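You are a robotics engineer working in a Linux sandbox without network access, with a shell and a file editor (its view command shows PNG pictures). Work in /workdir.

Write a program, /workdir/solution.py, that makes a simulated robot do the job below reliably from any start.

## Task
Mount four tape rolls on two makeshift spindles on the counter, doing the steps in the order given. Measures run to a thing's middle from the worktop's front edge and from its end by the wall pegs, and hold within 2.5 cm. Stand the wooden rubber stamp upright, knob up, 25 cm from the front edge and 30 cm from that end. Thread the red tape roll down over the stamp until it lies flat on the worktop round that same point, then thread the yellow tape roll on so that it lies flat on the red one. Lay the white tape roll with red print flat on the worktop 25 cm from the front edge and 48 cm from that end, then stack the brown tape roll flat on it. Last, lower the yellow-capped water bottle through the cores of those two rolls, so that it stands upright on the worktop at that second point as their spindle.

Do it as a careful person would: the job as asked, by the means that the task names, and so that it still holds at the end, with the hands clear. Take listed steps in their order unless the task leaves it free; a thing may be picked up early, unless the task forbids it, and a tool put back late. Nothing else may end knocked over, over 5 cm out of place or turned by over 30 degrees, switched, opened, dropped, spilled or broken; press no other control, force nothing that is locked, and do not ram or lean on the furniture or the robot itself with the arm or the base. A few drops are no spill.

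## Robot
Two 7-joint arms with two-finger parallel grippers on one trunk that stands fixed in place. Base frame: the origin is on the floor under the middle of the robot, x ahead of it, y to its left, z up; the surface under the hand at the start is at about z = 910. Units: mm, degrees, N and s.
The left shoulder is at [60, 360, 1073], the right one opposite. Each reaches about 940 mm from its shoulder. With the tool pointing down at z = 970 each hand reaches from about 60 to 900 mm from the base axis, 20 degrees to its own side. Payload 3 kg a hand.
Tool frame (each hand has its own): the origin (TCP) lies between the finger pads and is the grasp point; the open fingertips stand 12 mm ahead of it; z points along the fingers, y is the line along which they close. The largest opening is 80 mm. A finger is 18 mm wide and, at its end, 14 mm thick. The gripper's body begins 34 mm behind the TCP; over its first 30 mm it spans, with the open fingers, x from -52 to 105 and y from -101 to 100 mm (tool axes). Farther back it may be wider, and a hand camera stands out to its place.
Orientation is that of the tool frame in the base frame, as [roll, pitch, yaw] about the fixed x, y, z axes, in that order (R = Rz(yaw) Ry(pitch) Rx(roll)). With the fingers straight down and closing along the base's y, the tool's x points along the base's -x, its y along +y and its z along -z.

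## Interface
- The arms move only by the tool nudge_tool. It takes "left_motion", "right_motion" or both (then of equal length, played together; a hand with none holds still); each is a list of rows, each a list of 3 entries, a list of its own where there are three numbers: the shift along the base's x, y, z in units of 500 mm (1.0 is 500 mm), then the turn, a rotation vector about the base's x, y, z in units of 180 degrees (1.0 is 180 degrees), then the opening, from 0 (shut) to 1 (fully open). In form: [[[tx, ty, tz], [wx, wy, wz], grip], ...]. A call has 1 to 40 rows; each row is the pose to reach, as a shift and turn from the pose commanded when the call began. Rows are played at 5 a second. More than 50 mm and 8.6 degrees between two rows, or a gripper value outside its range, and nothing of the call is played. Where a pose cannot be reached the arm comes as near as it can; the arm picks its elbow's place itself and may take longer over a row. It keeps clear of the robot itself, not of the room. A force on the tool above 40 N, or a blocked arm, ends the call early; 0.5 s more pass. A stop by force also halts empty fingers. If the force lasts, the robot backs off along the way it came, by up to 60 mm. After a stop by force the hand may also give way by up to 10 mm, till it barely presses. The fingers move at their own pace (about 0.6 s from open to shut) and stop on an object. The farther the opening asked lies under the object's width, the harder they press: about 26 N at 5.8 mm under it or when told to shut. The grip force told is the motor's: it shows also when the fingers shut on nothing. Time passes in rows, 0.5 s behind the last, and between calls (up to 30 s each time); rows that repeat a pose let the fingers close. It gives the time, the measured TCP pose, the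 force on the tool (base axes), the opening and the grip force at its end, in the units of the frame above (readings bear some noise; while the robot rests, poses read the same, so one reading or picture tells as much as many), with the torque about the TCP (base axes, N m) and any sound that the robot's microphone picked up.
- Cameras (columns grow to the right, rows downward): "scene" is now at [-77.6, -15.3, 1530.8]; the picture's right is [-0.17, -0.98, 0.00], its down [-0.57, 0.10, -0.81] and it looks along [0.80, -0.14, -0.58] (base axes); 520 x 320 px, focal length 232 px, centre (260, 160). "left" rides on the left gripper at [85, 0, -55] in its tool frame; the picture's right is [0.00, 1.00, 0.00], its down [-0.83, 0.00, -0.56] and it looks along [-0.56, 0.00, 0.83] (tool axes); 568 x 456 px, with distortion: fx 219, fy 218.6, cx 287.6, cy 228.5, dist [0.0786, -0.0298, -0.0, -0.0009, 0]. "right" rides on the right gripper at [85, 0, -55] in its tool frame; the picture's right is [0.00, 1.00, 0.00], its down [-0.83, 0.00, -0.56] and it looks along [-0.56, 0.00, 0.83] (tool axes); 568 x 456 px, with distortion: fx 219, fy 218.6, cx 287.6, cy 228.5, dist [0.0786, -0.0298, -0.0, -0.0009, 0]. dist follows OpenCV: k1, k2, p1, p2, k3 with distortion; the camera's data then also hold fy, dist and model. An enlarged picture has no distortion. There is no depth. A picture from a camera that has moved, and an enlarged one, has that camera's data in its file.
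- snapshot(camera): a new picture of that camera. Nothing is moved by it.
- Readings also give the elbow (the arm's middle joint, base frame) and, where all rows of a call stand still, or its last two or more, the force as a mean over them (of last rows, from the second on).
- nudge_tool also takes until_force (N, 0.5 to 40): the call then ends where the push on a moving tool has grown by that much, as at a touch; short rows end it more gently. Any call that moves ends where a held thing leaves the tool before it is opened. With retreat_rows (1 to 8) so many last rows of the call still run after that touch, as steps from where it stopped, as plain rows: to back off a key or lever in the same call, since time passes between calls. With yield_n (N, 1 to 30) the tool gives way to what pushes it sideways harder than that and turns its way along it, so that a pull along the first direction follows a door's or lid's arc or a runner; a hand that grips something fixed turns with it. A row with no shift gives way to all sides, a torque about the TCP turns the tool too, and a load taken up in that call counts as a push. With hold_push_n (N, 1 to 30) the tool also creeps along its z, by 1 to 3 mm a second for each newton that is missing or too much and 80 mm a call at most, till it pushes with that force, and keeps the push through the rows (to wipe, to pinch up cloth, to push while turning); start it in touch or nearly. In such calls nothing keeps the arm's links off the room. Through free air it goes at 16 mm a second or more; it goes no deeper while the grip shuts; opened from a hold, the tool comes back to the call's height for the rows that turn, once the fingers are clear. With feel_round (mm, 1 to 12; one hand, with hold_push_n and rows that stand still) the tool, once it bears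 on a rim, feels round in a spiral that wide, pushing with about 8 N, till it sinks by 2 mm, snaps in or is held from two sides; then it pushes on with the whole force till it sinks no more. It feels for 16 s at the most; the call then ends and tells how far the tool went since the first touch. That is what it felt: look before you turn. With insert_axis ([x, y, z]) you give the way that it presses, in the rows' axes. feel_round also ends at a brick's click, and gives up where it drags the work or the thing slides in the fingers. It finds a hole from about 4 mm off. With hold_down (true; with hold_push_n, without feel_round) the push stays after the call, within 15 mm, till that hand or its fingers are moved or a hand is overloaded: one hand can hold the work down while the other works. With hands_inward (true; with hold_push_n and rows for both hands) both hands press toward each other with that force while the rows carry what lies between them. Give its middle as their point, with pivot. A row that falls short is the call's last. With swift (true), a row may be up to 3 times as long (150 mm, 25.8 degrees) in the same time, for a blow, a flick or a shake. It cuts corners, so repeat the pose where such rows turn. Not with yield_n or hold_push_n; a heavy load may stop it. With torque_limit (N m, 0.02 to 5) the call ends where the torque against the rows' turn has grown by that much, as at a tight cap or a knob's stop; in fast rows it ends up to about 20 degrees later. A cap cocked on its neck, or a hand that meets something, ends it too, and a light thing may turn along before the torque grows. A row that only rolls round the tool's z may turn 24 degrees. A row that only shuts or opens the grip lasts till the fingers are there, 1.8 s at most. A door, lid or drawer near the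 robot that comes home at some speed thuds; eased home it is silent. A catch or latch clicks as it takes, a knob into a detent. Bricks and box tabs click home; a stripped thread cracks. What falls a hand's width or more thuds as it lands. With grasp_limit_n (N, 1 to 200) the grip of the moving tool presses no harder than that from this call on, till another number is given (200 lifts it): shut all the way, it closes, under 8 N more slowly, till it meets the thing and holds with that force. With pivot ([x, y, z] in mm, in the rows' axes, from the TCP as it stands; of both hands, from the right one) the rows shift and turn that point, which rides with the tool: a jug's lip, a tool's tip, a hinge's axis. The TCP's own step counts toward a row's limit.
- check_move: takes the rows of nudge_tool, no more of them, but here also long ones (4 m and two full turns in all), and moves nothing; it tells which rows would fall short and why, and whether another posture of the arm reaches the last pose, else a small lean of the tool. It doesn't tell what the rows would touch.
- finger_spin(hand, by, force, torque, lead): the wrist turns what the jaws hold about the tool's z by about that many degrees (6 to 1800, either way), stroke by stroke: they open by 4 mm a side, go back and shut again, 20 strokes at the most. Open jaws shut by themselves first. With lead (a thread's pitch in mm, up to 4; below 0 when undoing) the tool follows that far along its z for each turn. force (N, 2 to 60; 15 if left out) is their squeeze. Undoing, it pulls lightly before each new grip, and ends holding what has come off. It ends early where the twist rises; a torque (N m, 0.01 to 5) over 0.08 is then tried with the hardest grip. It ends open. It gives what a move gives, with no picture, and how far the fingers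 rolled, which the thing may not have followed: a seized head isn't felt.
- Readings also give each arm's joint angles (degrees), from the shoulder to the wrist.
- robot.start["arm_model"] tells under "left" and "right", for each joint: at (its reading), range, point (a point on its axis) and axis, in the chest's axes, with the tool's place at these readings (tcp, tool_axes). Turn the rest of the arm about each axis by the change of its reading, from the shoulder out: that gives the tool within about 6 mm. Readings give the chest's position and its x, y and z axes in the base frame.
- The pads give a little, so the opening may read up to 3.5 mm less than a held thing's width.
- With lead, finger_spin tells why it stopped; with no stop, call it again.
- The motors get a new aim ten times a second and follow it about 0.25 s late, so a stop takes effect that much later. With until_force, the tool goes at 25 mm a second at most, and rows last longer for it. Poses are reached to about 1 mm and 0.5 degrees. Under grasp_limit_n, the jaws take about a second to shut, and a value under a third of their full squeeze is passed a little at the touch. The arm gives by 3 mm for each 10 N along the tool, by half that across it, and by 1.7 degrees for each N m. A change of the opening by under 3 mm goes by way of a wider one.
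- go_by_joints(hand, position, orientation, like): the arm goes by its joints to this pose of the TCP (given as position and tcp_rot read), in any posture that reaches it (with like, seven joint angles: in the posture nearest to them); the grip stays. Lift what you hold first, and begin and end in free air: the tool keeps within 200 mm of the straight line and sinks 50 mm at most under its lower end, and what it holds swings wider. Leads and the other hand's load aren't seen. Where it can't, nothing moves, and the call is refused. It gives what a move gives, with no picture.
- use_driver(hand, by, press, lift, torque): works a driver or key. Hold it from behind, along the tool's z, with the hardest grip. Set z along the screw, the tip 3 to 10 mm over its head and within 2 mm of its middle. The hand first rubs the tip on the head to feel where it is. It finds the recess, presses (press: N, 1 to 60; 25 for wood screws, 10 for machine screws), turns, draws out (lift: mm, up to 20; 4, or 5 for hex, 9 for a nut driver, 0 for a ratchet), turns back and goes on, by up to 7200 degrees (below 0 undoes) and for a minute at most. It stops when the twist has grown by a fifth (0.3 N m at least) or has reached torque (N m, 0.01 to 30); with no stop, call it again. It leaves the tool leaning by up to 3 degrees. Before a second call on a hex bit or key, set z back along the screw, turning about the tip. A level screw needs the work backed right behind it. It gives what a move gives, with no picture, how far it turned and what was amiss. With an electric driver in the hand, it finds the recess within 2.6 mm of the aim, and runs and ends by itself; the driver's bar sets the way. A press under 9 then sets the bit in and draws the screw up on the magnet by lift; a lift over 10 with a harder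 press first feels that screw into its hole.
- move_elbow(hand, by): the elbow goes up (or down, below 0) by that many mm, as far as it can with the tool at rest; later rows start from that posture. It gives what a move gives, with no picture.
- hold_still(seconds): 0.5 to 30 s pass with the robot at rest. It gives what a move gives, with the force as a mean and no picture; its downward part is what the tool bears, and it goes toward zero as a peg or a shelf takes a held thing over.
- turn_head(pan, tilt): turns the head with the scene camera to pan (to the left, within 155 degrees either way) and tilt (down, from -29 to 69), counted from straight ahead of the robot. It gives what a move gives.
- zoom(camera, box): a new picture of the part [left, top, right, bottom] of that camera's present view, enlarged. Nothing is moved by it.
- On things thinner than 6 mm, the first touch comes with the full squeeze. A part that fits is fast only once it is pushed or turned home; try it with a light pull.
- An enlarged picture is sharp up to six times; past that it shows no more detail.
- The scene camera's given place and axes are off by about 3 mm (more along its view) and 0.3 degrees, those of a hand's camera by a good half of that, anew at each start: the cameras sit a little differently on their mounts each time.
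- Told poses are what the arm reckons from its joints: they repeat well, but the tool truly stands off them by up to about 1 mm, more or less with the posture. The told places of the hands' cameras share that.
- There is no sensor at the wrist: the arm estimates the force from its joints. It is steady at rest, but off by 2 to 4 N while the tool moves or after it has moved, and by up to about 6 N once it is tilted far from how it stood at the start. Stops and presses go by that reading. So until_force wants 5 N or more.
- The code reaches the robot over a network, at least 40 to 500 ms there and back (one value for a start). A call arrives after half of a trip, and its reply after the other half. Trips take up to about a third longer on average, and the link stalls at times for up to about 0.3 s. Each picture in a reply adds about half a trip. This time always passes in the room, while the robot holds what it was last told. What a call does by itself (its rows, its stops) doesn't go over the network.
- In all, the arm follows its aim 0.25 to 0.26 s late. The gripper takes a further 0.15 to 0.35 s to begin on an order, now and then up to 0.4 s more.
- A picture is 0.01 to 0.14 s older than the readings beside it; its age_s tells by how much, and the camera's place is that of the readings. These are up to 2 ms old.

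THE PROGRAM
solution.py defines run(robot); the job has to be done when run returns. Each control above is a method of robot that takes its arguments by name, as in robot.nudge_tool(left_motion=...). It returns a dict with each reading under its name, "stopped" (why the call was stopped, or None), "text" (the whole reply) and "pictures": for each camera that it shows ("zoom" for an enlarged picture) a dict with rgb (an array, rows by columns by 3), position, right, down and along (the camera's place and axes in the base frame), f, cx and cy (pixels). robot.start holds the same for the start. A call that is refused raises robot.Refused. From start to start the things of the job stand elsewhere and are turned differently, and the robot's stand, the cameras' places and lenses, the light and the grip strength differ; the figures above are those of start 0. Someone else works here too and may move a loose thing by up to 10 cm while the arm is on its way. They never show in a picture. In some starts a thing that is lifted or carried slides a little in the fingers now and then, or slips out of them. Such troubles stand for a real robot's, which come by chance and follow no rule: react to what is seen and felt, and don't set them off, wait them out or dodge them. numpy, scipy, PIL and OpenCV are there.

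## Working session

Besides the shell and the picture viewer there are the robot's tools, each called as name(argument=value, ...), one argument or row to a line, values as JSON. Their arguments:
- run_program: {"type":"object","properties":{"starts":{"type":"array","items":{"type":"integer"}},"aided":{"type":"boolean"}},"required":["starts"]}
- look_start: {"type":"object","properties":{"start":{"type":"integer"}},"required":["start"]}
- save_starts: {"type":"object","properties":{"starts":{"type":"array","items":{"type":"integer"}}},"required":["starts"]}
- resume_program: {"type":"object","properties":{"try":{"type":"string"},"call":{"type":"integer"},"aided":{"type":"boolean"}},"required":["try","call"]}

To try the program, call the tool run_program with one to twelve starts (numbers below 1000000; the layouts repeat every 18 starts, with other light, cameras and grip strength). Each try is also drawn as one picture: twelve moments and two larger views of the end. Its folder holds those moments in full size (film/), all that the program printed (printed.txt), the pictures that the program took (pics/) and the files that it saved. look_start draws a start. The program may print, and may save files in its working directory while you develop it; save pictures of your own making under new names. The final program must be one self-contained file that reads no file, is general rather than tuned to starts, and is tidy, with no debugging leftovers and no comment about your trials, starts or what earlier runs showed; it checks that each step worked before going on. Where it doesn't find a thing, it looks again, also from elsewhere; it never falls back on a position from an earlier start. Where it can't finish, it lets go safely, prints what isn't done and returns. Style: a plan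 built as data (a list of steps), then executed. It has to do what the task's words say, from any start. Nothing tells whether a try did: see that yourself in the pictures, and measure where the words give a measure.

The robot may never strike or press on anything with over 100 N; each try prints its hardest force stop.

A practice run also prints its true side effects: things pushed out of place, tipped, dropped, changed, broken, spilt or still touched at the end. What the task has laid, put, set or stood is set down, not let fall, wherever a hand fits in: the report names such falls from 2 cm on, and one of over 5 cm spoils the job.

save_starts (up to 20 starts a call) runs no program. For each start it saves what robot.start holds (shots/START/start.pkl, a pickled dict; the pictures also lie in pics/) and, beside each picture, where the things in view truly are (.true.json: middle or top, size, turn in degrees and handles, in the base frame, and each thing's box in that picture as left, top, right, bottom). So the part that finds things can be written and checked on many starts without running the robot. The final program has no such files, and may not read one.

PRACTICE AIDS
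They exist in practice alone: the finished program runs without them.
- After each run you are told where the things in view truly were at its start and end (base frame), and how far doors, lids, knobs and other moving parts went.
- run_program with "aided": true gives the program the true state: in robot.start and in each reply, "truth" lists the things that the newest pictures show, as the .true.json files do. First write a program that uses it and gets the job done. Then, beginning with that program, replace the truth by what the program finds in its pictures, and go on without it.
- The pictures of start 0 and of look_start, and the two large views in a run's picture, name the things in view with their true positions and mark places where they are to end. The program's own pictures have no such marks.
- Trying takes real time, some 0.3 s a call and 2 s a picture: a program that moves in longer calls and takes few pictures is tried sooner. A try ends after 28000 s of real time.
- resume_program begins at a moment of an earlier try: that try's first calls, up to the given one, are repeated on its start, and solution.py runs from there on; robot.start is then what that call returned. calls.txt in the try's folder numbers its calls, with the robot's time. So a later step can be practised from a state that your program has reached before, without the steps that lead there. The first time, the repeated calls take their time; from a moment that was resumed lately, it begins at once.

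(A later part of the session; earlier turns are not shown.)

```bash
cd /workdir && f(){ awk -v n=$2 '/FAULT /{f=1} f' runs/016_start$1/log.txt | grep -v "(saw)\|look" | cut -c1-$3 | head -$2; }; echo == 7; f 7 16 330;  echo == 2; grep -B4 -A16 "fell short" runs/016_start2/log.txt | grep -v "(saw)\|look" | cut -c1-260;  echo == 5; awk '/FAULT drop/{f=1} f' runs/016_start5/log.txt | grep -v "(saw)\|look" | cut -c1-170 | head -60 | grep -v " mv l"
```

```text
== 7
 79  119.6 FAULT drop ['drop', 'white', '0.4', '30', '-55']
 80  121.1    mv r 3 [ 619.6 -168.6 1000.2] yaw 30 lean 55 q7 -9/-16 rch -3 w 37.9 gf 0.0 F [-0.6, -1.0, 0.1] g  
 81  122.3    mv r 3 [ 619.7 -168.6 1000.2] yaw 30 lean 55 q7 -9/-16 rch -3 w 37.9 gf 0.1 F [-0.4, -1.5, 0.8] g  
 82  123.9    mv r 3 [ 619.7 -168.6 1000.2] yaw 30 lean 55 q7 -9/-16 rch -3 w 0.0 gf 28.2 F [-0.6, -1.9, 0.7] g  
 83  124.8    mv r 2 [ 619.9 -168.2 1005.2] yaw 30 lean 55 q7 -9/-16 rch -4 w 0.0 gf 28.5 F [-1.5, -1.6, 0.0] g  
 83  124.8 PRINT Trouble: the white slipped from the fingers.
 83  124.8  free_hands
 84  126.3    mv r 6 [ 621.2 -167.  1007.6] yaw 30 lean 55 q7 -14/-16 rch -6 w 7.9 gf 0.1 F [-0.1, -2.5, 1.7] g  
 84  126.3 PRINT Trouble: the right arm fell short of its aim.
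 84  126.3  free_hands
 85  127.6    mv r 5 [ 621.2 -167.1 1007.6] yaw 30 lean 55 q7 -14/-16 rch -6 w 16.1 gf 0.1 F [-0.7, -2.9, 1.7] g  
 85  127.6 PRINT Trouble: the right arm fell short of its aim.
 85  127.6  free_hands
 86  128.9    mv r 5 [ 621.4 -166.9 1008.7] yaw 30 lean 55 q7 -14/-16 rch -6 w 24.0 gf 0.1 F [-0.7, -1.6, 0.6] g  
 86  128.9 PRINT Trouble: the right arm fell short of its aim.
 86  128.9  free_hands
== 2
 18   31.5       held stamp tcp in thing [-1.3 -1.4 48.8] [619.1  -5.1 943.6] t0.5 sup 0.91 ERR [-1.2 -1.3  0.6] truetilt 0
 19   32.8    mv r 2 [620.   -3.9 991.9] yaw 43 lean 10 q7 -9/-11 rch 160 w 27.9 gf 7.9 F [0.1, 1.2, -1.3] g  
 20   34.9    mv r 11 [658.9  16.2 983.1] yaw 43 lean 23 q7 -8/-11 rch -6 w 27.9 gf 8.0 F [-2.1, -1.0, 3.5] g  
 20   34.9 PRINT Trouble: the right arm fell short of its aim.
 20   34.9  free_hands
 20   34.9  put_aside
 21   37.4    mv r 8 [609.3  -3.8 991. ] yaw 44 lean 9 q7 -7/-11 rch 166 w 27.9 gf 7.6 F [-0.2, 1.1, 0.3] g  
 22   37.4       held stamp tcp in thing [-1.3 -1.4 48.8] [607.8  -5.2 942.2] t0.2 sup 0.93 ERR [-0.1 -1.2  0.2] truetilt 0
 22   37.4  lower
 23   38.7    mv r 2 [608.9  -3.5 990.6] yaw 44 lean 9 q7 -7/-11 rch 168 w 27.9 gf 7.6 F [-0.5, 1.0, -0.2] g  
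 24   40.4    mv r 4 [608.7  -3.2 969.3] yaw 44 lean 9 q7 -6/-11 rch 171 w 27.9 gf 7.5 F [-0.8, -0.2, -0.1] g7  
 25   42.0    mv r 5 [610.1  -3.7 957.9] yaw 44 lean 9 q7 -7/-11 rch 171 w 27.0 gf 4.8 F [1.0, 1.0, 2.2] g6  
 25   42.0  let_go
 26   43.6    mv r 3 [609.7  -3.8 956.2] yaw 44 lean 9 q7 -7/-11 rch 171 w 60.0 gf 0.0 F [0.3, 0.4, -0.4] g  
 27   45.4    mv r 6 [ 602.2  -12.3 1025.3] yaw 44 lean 9 q7 -9/-11 rch 168 w 60.0 gf 0.1 F [-0.5, 0.0, -1.3] g  
 28   45.4       saw stamp [609.7  -4.1 910. ] t0.0 sup 1.00 seen 1.00 err 0.8 ERR [ 0.7 -0.1  0. ] truetilt 0
 29   47.6    mv r 6 [ 596.1  -19.8 1084.3] yaw 44 lean 9 q7 -10/-11 rch 158 w 68.0 gf 0.2 F [-0.3, -0.6, -1.2] g  
 29   47.6 SURVEY
== 5
 96  138.1 FAULT drop ['drop', 'brown', '0.7', '70', '0']
 97  139.6    mv r 3 [ 719.  -202.3 1016.1] yaw 31 lean 0 q7 -16/-18 rch 105 w 38.2 gf 0.0 F [-0.2, -0.2, 0.5] g  
 98  140.8    mv r 3 [ 719.1 -202.3 1016.1] yaw 31 lean 0 q7 -16/-18 rch 105 w 38.2 gf 0.1 F [-0.1, -0.1, 0.4] g  
 99  142.3    mv r 3 [ 719.3 -202.6 1017.1] yaw 31 lean 0 q7 -16/-18 rch 104 w 14.0 gf 43.9 F [0.4, -1.1, 2.7] g  
100  143.2    mv r 2 [ 719.8 -202.5 1020.1] yaw 31 lean 0 q7 -16/-18 rch 103 w 13.8 gf 44.0 F [-0.7, 0.6, -1.8] g  
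100  143.2   route 2 cpu 0.1
101  145.0    mv r 5 [ 629.6 -202.4 1028.6] yaw 31 lean 0 q7 -15/-16 rch 185 w 13.8 gf 43.9 F [0.3, 0.4, -2.1] g  
102  146.5    mv r 5 [ 705.2 -145.6 1028.2] yaw 34 lean 0 q7 -13/-15 rch 98 w 13.8 gf 43.8 F [-1.7, 0.0, 0.2] g  
103  146.5       held brown tcp in thing [-34.7  26.6  35.8] [ 728.4 -182.8  992.6] t0.5 sup 0.00 ERR [-0.5 -7.7 30.6] truetilt 14
104  146.5  lower
105  148.1    mv r 2 [ 705.  -145.9 1028.2] yaw 34 lean 0 q7 -14/-15 rch 100 w 13.8 gf 43.7 F [-1.5, -0.4, 0.7] g  
106  149.5    mv r 4 [ 704.  -145.6 1019.1] yaw 34 lean 0 q7 -13/-15 rch 104 w 13.2 gf 44.0 F [-0.3, 0.3, -0.8] g7 STOP stopped in row 3 (right hand): the force on the to
107  149.5       held brown tcp in thing [-35.9  24.6  57.9] [ 728.  -180.6  960.4] t1.4 sup 0.92 ERR [-0.1 -1.3  0.4] truetilt 2
107  149.5  let_go
108  151.1    mv r 3 [ 704.8 -145.6 1019.9] yaw 34 lean 1 q7 -14/-15 rch 101 w 20.2 gf 0.4 F [0.0, 0.6, 0.4] g  
109  152.8    mv r 6 [ 705.1 -146.5 1089.5] yaw 34 lean 1 q7 -14/-15 rch 80 w 20.2 gf 0.0 F [-0.1, 1.3, -0.3] g  
110  152.8       MISSED brown 0.0
110  152.8 PRINT Trouble: the brown is not where it was set down.
110  152.8  free_hands
111  154.8    mv r 6 [ 704.8 -146.8 1149.3] yaw 34 lean 1 q7 -14/-15 rch 57 w 28.2 gf 0.1 F [0.7, 0.3, -0.9] g  
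111  154.8 SURVEY
114  161.1    mv r 13 [ 500.3 -420.5 1200.1] yaw 35 lean 0 q7 -41/-43 rch 225 w 28.2 gf 0.1 F [0.6, 0.7, 1.4] g  
115  163.1    mv r 3 [ 500.4 -420.4 1200.1] yaw 35 lean 0 q7 -41/-43 rch 225 w 80.0 gf 0.1 F [0.2, 0.6, 1.4] g  
118  168.8    mv r 10 [ 540.2 -169.4 1230. ] yaw -0 lean 5 q7 20/21 rch 168 w 80.0 gf 0.1 F [1.1, 0.5, 0.8] g  
120  171.3    mv r 9 [ 639.6 -380.1 1189.7] yaw 0 lean 5 q7 -2/-2 rch 106 w 80.0 gf 0.1 F [0.2, 0.3, 0.3] g  
122  173.8    mv r 9 [ 499.9 -420.4 1200.6] yaw 35 lean 0 q7 -42/-43 rch 225 w 80.0 gf 0.2 F [0.0, 0.3, 0.3] g  
123  173.8       MISSED brown 0.0
123  173.8       MISSED brown 0.0
123  173.8       MISSED brown 0.0
123  173.8       MISSED brown 0.0
123  173.8       saw brown [ 750.8 -271.1  960. ] t90.0 sup 0.72 seen 1.00 err 1.9 ERR [ 0.6 -1.3  0. ] truetilt 90
123  173.8       find brown True cpu 1.8
123  173.8       MISSED white 0.14857142857142858
123  173.8       MISSED white 0.33121019108280253
123  173.8       MISSED white 0.1885245901639344
123  173.8       MISSED white 0.23214285714285715
123  173.8       saw white [ 722.3 -141.4  909.8] t0.0 sup 0.94 seen 1.00 err 2.3 ERR [ 0.3 -1.4 -0.2] truetilt 0
123  173.8       find white True cpu 1.4
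123  173.8       saw bottle [ 835.7 -209.8  909.8] t0.0 sup 0.95 seen 1.00 err 3.4 ERR [ 1.7 -0.8 -0.2] truetilt 0
123  173.8   corner [478.9 298.3 910. ] t0.0 yaw 0.0 clutter 6026 cpu 4.9
123  173.8 STEP white
123  173.8  clear_away brown
123  173.8 PRINT Trouble: no hand can get at the brown.
123  173.8  free_hands
123  173.8 SURVEY
128  187.1    mv r 10 [ 539.8 -169.1 1229.8] yaw 0 lean 5 q7 19/21 rch 168 w 80.0 gf 0.0 F [0.9, 0.0, 1.1] g  
130  189.6    mv r 9 [ 641.3 -381.1 1189.5] yaw 0 lean 5 q7 -1/-2 rch 104 w 80.0 gf 0.1 F [0.7, 0.1, -0.6] g  
132  192.1    mv r 9 [ 498.9 -419.9 1201. ] yaw 35 lean 0 q7 -44/-43 rch 225 w 80.0 gf 0.0 F [0.0, -0.4, 0.6] g  
133  192.1       saw brown [ 748.9 -271.9  960. ] t90.0 sup 0.60 seen 1.00 err 2.5 ERR [-1.2 -2.  -0. ] truetilt 90
133  192.1       saw brown [ 751.3 -271.   959.9] t90.0 sup 0.74 seen 1.00 err 1.9 ERR [ 1.3 -1.2 -0.1] truetilt 90
133  192.1       saw white [ 722.6 -141.8  909.7] t0.0 sup 0.97 seen 1.00 err 2.3 ERR [ 0.6 -1.8 -0.3] truetilt 0
133  192.1       saw white [ 722.4 -141.8  909.5] t0.0 sup 0.90 seen 0.95 err 2.4 ERR [ 0.4 -1.8 -0.5] truetilt 0
133  192.1       saw bottle [ 836.3 -210.2  909.7] t0.0 sup 0.96 seen 1.00 err 3.4 ERR [ 2.3 -1.2 -0.3] truetilt 0
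133  192.1   corner [478.9 298.3 910. ] t0.0 yaw 0.0 clutter 6139 cpu 1.1
133  192.1 STEP white
133  192.1  clear_away brown
```

```bash
cd /workdir; wc -l src/*.py; cat src/p0_base.py src/p3_arms.py
```

```text
  148 src/aided.py
   65 src/dev.py
   29 src/fault.py
  224 src/p0_base.py
  216 src/p1_vision.py
  223 src/p2_find.py
  130 src/p3_arms.py
  121 src/p4_plan.py
  438 src/p5_job.py
 1594 total
"""Mount four tape rolls on two makeshift spindles: a rubber stamp and a water bottle.

Lengths are in mm and angles in degrees. A pose is a 4 x 4 matrix in the robot's base frame;
a thing's own frame has its origin in the middle of its foot and its z along its axis.
"""
from collections import Counter
from dataclasses import dataclass
from itertools import islice, product
from operator import itemgetter

import cv2
import numpy as np
from scipy import ndimage
from scipy.spatial import cKDTree
from scipy.spatial.transform import Rotation

# ------------------------------------------------------------------------------------ the plan


@dataclass(frozen=True)
class Step:
    words: str
    thing: str
    spot: tuple        # from the worktop's front edge, and from its end by the wall pegs
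    height: float = 0  # of the thing's foot over the worktop
    centre_on: str = None


FIRST_SPOT, SECOND_SPOT = (250, 300), (250, 480)
PLAN = [
    Step("stand the rubber stamp upright on the first point", "stamp", FIRST_SPOT),
    Step("thread the red roll down over the stamp", "red", FIRST_SPOT, 0, "stamp"),
    Step("thread the yellow roll on to the red one", "yellow", FIRST_SPOT, 50, "red"),
    Step("lay the white roll on the second point", "white", SECOND_SPOT),
    Step("stack the brown roll on the white one", "brown", SECOND_SPOT, 50, "white"),
    Step("lower the bottle through both cores", "bottle", SECOND_SPOT, 0, "brown"),
]

# ------------------------------------------------------------------------------------ geometry

WORKTOP_Z = 910.0
UP = np.array([0.0, 0.0, 1.0])


def pose_of(position=(0, 0, 0), rotation=None):
    pose = np.eye(4)
    pose[:3, 3] = position
    if rotation is not None:
        pose[:3, :3] = rotation
    return pose


def turn(axes, *angles):
    """Rotation matrix of turns about the named axes, each about the axes turned so far."""
    return Rotation.from_euler(axes, list(angles), degrees=True).as_matrix().reshape(3, 3)


def pointing(yaw, lean=0.0):
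    """Tool orientation: fingers down, then leant away from the camera's side, then turned."""
    return turn("ZY", yaw, 180 - lean)


def place(pose, points):
    return points @ pose[:3, :3].T + pose[:3, 3]


def shifted(pose, shift):
    return pose_of(pose[:3, 3] + shift, pose[:3, :3])


def inverse(pose):
    return pose_of(-pose[:3, :3].T @ pose[:3, 3], pose[:3, :3].T)


def unit(vectors):
    return vectors / (np.linalg.norm(vectors, axis=-1, keepdims=True) + 1e-12)


def tilt_of(pose):
    return np.degrees(np.arccos(np.clip(pose[2, 2], -1, 1)))


def level(pose):
    """The least rotation that stands the pose's z upright."""
    axis = np.cross(pose[:3, 2], UP)
    return Rotation.from_rotvec(unit(axis) * np.radians(tilt_of(pose))).as_matrix()


def apart(a, b):
    """Distance in plan between two poses."""
    return np.linalg.norm(a[:2, 3] - b[:2, 3])


def ring(radius, z, count=64):
    angles = np.linspace(0, 2 * np.pi, count, endpoint=False)
    return np.c_[radius * np.cos(angles), radius * np.sin(angles), np.full(count, float(z))]


def lathe(profile, count=64):
    return np.vstack([ring(radius, z, count) for radius, z in profile])


def rounded_block(half_x, half_y, bottom, top, radius):
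    ball = lathe([(radius * np.cos(a), radius * np.sin(a)) for a in np.radians([-90, -45, 0, 45, 90])], 8)
    middles = product((radius - half_x, half_x - radius), (radius - half_y, half_y - radius),
                      (bottom + radius, top - radius))
    return np.vstack([ball + middle for middle in middles])


def skin(profile, spacing=7.0):
    """Points all over a turned surface."""
    rings = []
    for start, end in zip(profile, profile[1:]):
        for radius, z in np.linspace(start, end, int(np.hypot(*np.subtract(end, start)) / spacing) + 2):
            rings.append(ring(radius, z, int(2 * np.pi * radius / spacing) + 1))
    return np.unique(np.vstack(rings).round(1), axis=0)


# ---------------------------------------------------------------------------------- the things

LIGHT = np.array([1, 1, 1]) / 3
RED, YELLOW, ORANGE = np.array([[1, -.5, -.5], [.5, .5, -1], [1, 0, -1]])
CORE_RADIUS, TAPE_RADIUS, ROLL_RADIUS, ROLL_HEIGHT = 38.0, 40.5, 50.3, 50.0


@dataclass(frozen=True, eq=False)
class Shape:
    kind: str
    hue: tuple          # range of hue, and least saturation, of its telling colour
    tint: np.ndarray    # weights of red, green and blue that set it off from grey
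    tinted: list        # convex parts of that colour
    spots: np.ndarray   # points that show that colour
    points: np.ndarray  # points all over it
    profile: list       # its outer radius at rising heights
    bore: float
    fallen: list        # poses in which it can lie on the worktop, knocked over

    @property
    def height(self):
        return self.profile[-1][1]

    @property
    def radius(self):
        return max(radius for radius, _ in self.profile)

    def contains(self, points, margin):
        radii, heights = np.transpose(self.profile)
        radius, z = np.hypot(points[..., 0], points[..., 1]), points[..., 2]
        return (0 < z) & (z < self.height) & (self.bore - margin < radius) & (radius < np.interp(z, heights, radii) + margin)


def lying(height, tip=90, twist=0):
    return pose_of(UP * height, turn("YZ", tip, twist))


def roll_shape(hue, tint):
    side = [(ROLL_RADIUS, 0), (ROLL_RADIUS, ROLL_HEIGHT)]
    spots = lathe([(45.5, 0), (ROLL_RADIUS, 8), (ROLL_RADIUS, 25), (ROLL_RADIUS, 42), (45.5, ROLL_HEIGHT)], 36)
    points = skin([(CORE_RADIUS, 0), *side, (CORE_RADIUS, ROLL_HEIGHT)], 11)
    return Shape("roll", hue, tint, [lathe(side)], spots, points, side, CORE_RADIUS, [lying(ROLL_RADIUS)])


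def stamp_shape():
    neck = [(8.5, 17), (6.9, 35)]
    knob = [(6.9, 35), (15.2, 57), (15.6, 61), (15.1, 66), (12.4, 71.3), (7, 75.2), (0, 77.5)]
    parts = [rounded_block(30.4, 15.4, 4, 17, 2.5), lathe(neck, 24), lathe(knob, 40)]
    block = np.array(list(product(np.linspace(-30, 30, 7), (-15, 0, 15), (0, 17))))
    return Shape("stamp", (42, 67, .3), ORANGE, parts, lathe([(10, 17), (5, 45), (10, 60), (6, 70)], 10),
                 np.vstack([block, skin(neck + knob[1:], 6)]), [(34, 0), (34, 16.9), *neck, *knob[1:]], 0,
                 [lying(16, 90, 90), lying(29.5, 104)])


def bottle_shape():
    body = [(28, 0), (32, 6), (32, 132), (13, 190)]
    cap = [(15.6, 198.5), (15.6, 214.8), (14.5, 216.3)]
    return Shape("bottle", (70, 100, .5), YELLOW, [lathe(cap, 40)], lathe([(9, 206), (9, 212)], 12),
                 skin(body + cap, 11), body + cap, 0, [lying(32)])


SHAPES = {
    "red": roll_shape((-20, 22, .3), RED),
    "yellow": roll_shape((68, 100, .35), YELLOW),
    "brown": roll_shape((35, 67, .22), ORANGE),
    "white": roll_shape((-20, 22, .3), LIGHT),
    "stamp": stamp_shape(),
    "bottle": bottle_shape(),
}
LABEL_RADIUS, LABEL_TOP = 33.1, 109.8  # the upper edge of the white on the bottle's label

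# ------------------------------------------------------------------------------------ the hand

# Boxes in the tool frame, each as its ranges of x, y and z.
HAND_BODY = np.array([
    [(-23, 23), (-104, 104), (-122, -34)],   # slab that carries the fingers
    [(-53, -23), (-18, 18), (-82, -42)],     # box on its back
    [(75, 112), (-16, 16), (-82, -46)],      # camera
    [(23, 80), (-8, 8), (-97, -62)],         # camera's bracket
    [(-46, 46), (-46, 46), (-260, -100)],    # wrist
    [(-30, 30), (0, 92), (-152, -108)],      # grip on the wrist
], float)
FINGER_SLICES = [(0, 14.5, -7, 12), (5, 18, -13, -7), (8, 22, -20, -13), (10, 26, -34, -20)]


def finger_boxes(opening):
    return np.array([[(-9.5, 9.5), sorted((side * (opening / 2 + inner), side * (opening / 2 + outer))), (top, tip)]
                     for side in (1, -1) for inner, outer, top, tip in FINGER_SLICES])


def hand_boxes(opening):
    return np.vstack([HAND_BODY, finger_boxes(opening)])


def box_corners(box):
    return np.array(list(product(*box)), float)


def box_distance(boxes, points):
    """Signed distance from the nearest box to the nearest point."""
    if not len(points):
        return np.inf
    over = np.abs(points[:, None] - boxes.mean(2)) - np.ptp(boxes, axis=2) / 2
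    return (np.linalg.norm(np.maximum(over, 0), axis=2) + np.minimum(over.max(2), 0)).min()


# ------------------------------------------------------------------------------------ the arms

SHOULDERS = {"left": np.array([60, 360, 1073.0]), "right": np.array([60, -360, 1073.0])}
OUTWARD = {"left": 1, "right": -1}
TOOL_LENGTH, WRIST_OFFSET, WRIST_RADIUS, ARM_REACH = 207, 88, 70, 713
FULLY_OPEN = 80.0


class Trouble(Exception):
    """Something did not go as planned."""


def wrist_of(side, tool):
    flange = tool[:3, 3] - TOOL_LENGTH * tool[:3, 2]
    out = flange - SHOULDERS[side]
    return flange - WRIST_OFFSET * unit(out - (out @ tool[:3, 2]) * tool[:3, 2])


def spare_reach(side, tool):
    return ARM_REACH - np.linalg.norm(wrist_of(side, tool) - SHOULDERS[side])


def last_joint(side, tool):
    """The angle that the joint which rolls the hand takes at this pose."""
    x, y, _ = place(inverse(tool), wrist_of(side, tool))
    return (OUTWARD[side] * np.degrees(np.arctan2(y, x)) + 225) % 360 - 225


def yaw_of(side, tool):
    """The tool's turn about the vertical, counted the way that the last joint can go."""
    x, y, _ = tool[:3, 3] - SHOULDERS[side]
    middle = np.degrees(np.arctan2(y, x)) - 45 * OUTWARD[side]
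    return (np.degrees(np.arctan2(-tool[0, 1], tool[1, 1])) - middle + 180) % 360 - 180 + middle


def blend(side, start, goal):
    """The straight way between two poses, as a function of the share gone; its length; and its turn."""
    first, last = yaw_of(side, start), yaw_of(side, goal)
    base = turn("Z", -first) @ start[:3, :3]
    tip = Rotation.from_matrix(turn("Z", -last) @ goal[:3, :3] @ base.T).as_rotvec()
    shift = goal[:3, 3] - start[:3, 3]

    def pose_at(share):
        rotation = turn("Z", first + share * (last - first)) @ Rotation.from_rotvec(share * tip).as_matrix() @ base
        return pose_of(start[:3, 3] + share * shift, rotation)

    return pose_at, np.linalg.norm(shift), abs(last - first) + np.degrees(np.linalg.norm(tip))


def backed(tool, distance):
    return shifted(tool, -distance * tool[:3, 2])


@dataclass
class Load:
    name: str
    grip: "Grip"
    seat: np.ndarray   # its pose in the tool frame
    haven: np.ndarray  # near where to put it down if it cannot go to its place


class Hand:
    """One arm with its gripper and camera."""

    def __init__(self, robot, side):
        self.robot, self.side = robot, side
        self.opening, self.load = FULLY_OPEN, None
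        self.read(robot.start)
        picture = robot.start["pictures"][side]
        self.white = white_point(picture)
        self.camera_offset = camera_offset(View(picture, self.white), self.tool, self.width)

    def read(self, reply):
        rotation = Rotation.from_euler("xyz", reply[f"{self.side}_tcp_rot"], degrees=True).as_matrix()
        self.tool = pose_of(reply[f"{self.side}_position"], rotation)
        self.width, self.elbow = reply[f"{self.side}_width"], np.array(reply[f"{self.side}_elbow"])

    def look(self, other):
        """A new picture, with the fingers and the other arm marked as being in the way."""
        picture = self.robot.snapshot(camera=self.side)["pictures"][self.side]
        view = View(picture, self.white, self.tool[:3, :3] @ self.camera_offset)
        own = [*finger_boxes(self.width), [(-23, 23), (-104, 104), (-60, -34)]]
        forearm = [joint + lathe([(50, -50), (75, 0), (50, 50)], 8)
                   for joint in (other.elbow, wrist_of(other.side, other.tool))]
        parts = [place(other.tool, box_corners(box)) for box in hand_boxes(other.width)] + [np.vstack(forearm)]
        view.clear = view.without([place(self.tool, box_corners(box)) for box in own]
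                                  + [part for part in parts if view.depth(part).min() > 20])
        return view

    def play(self, poses, **options):
        """Go through the poses, five a second. Gives the reason for an early stop, if any."""
        rows = [[list((pose[:3, 3] - self.tool[:3, 3]) / 500),
                 list(Rotation.from_matrix(pose[:3, :3] @ self.tool[:3, :3].T).as_rotvec() / np.pi),
                 self.opening / FULLY_OPEN] for pose in poses]
        try:
            reply = self.robot.nudge_tool(**{f"{self.side}_motion": rows}, **options)
        except self.robot.Refused as refusal:
            raise Trouble(f"a move was refused ({refusal})") from refusal
        self.read(reply)
        return reply["stopped"]

    def set_opening(self, opening):
        self.opening = opening
        self.play([self.tool] * 3)

    def holds(self):
        return self.width > max(self.opening + 0.8, 5)

    def move(self, goal, step=30, guard=None):
        """Go straight to the goal, `step` mm a row. With a guard (N), stop at a touch and give False."""
        for _ in range(6):
            pose_at, length, angle = blend(self.side, self.tool, goal)
            share = min(1, 37 * step / (length + 1e-9), 150 / (angle + 1e-9))
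            count = int(share * max(length / step, angle / 5.4)) + 2
            eased = share * (1 - np.cos(np.pi * np.arange(1, count + 1) / count)) / 2
            stopped = self.play(map(pose_at, eased), **({"until_force": guard} if guard else {}))
            if self.load and not self.holds():
                name, self.load = self.load.name, None
                raise Trouble(f"the {name} slipped from the fingers")
            if stopped and guard and "force" in stopped:
                return False
            if stopped and "left the tool" not in stopped:
                raise Trouble(f"the {self.side} arm was {stopped}")
            if not stopped and share == 1:
                break
        if np.linalg.norm(goal[:3, 3] - self.tool[:3, 3]) > 12:
            raise Trouble(f"the {self.side} arm fell short of its aim")
        return True
```

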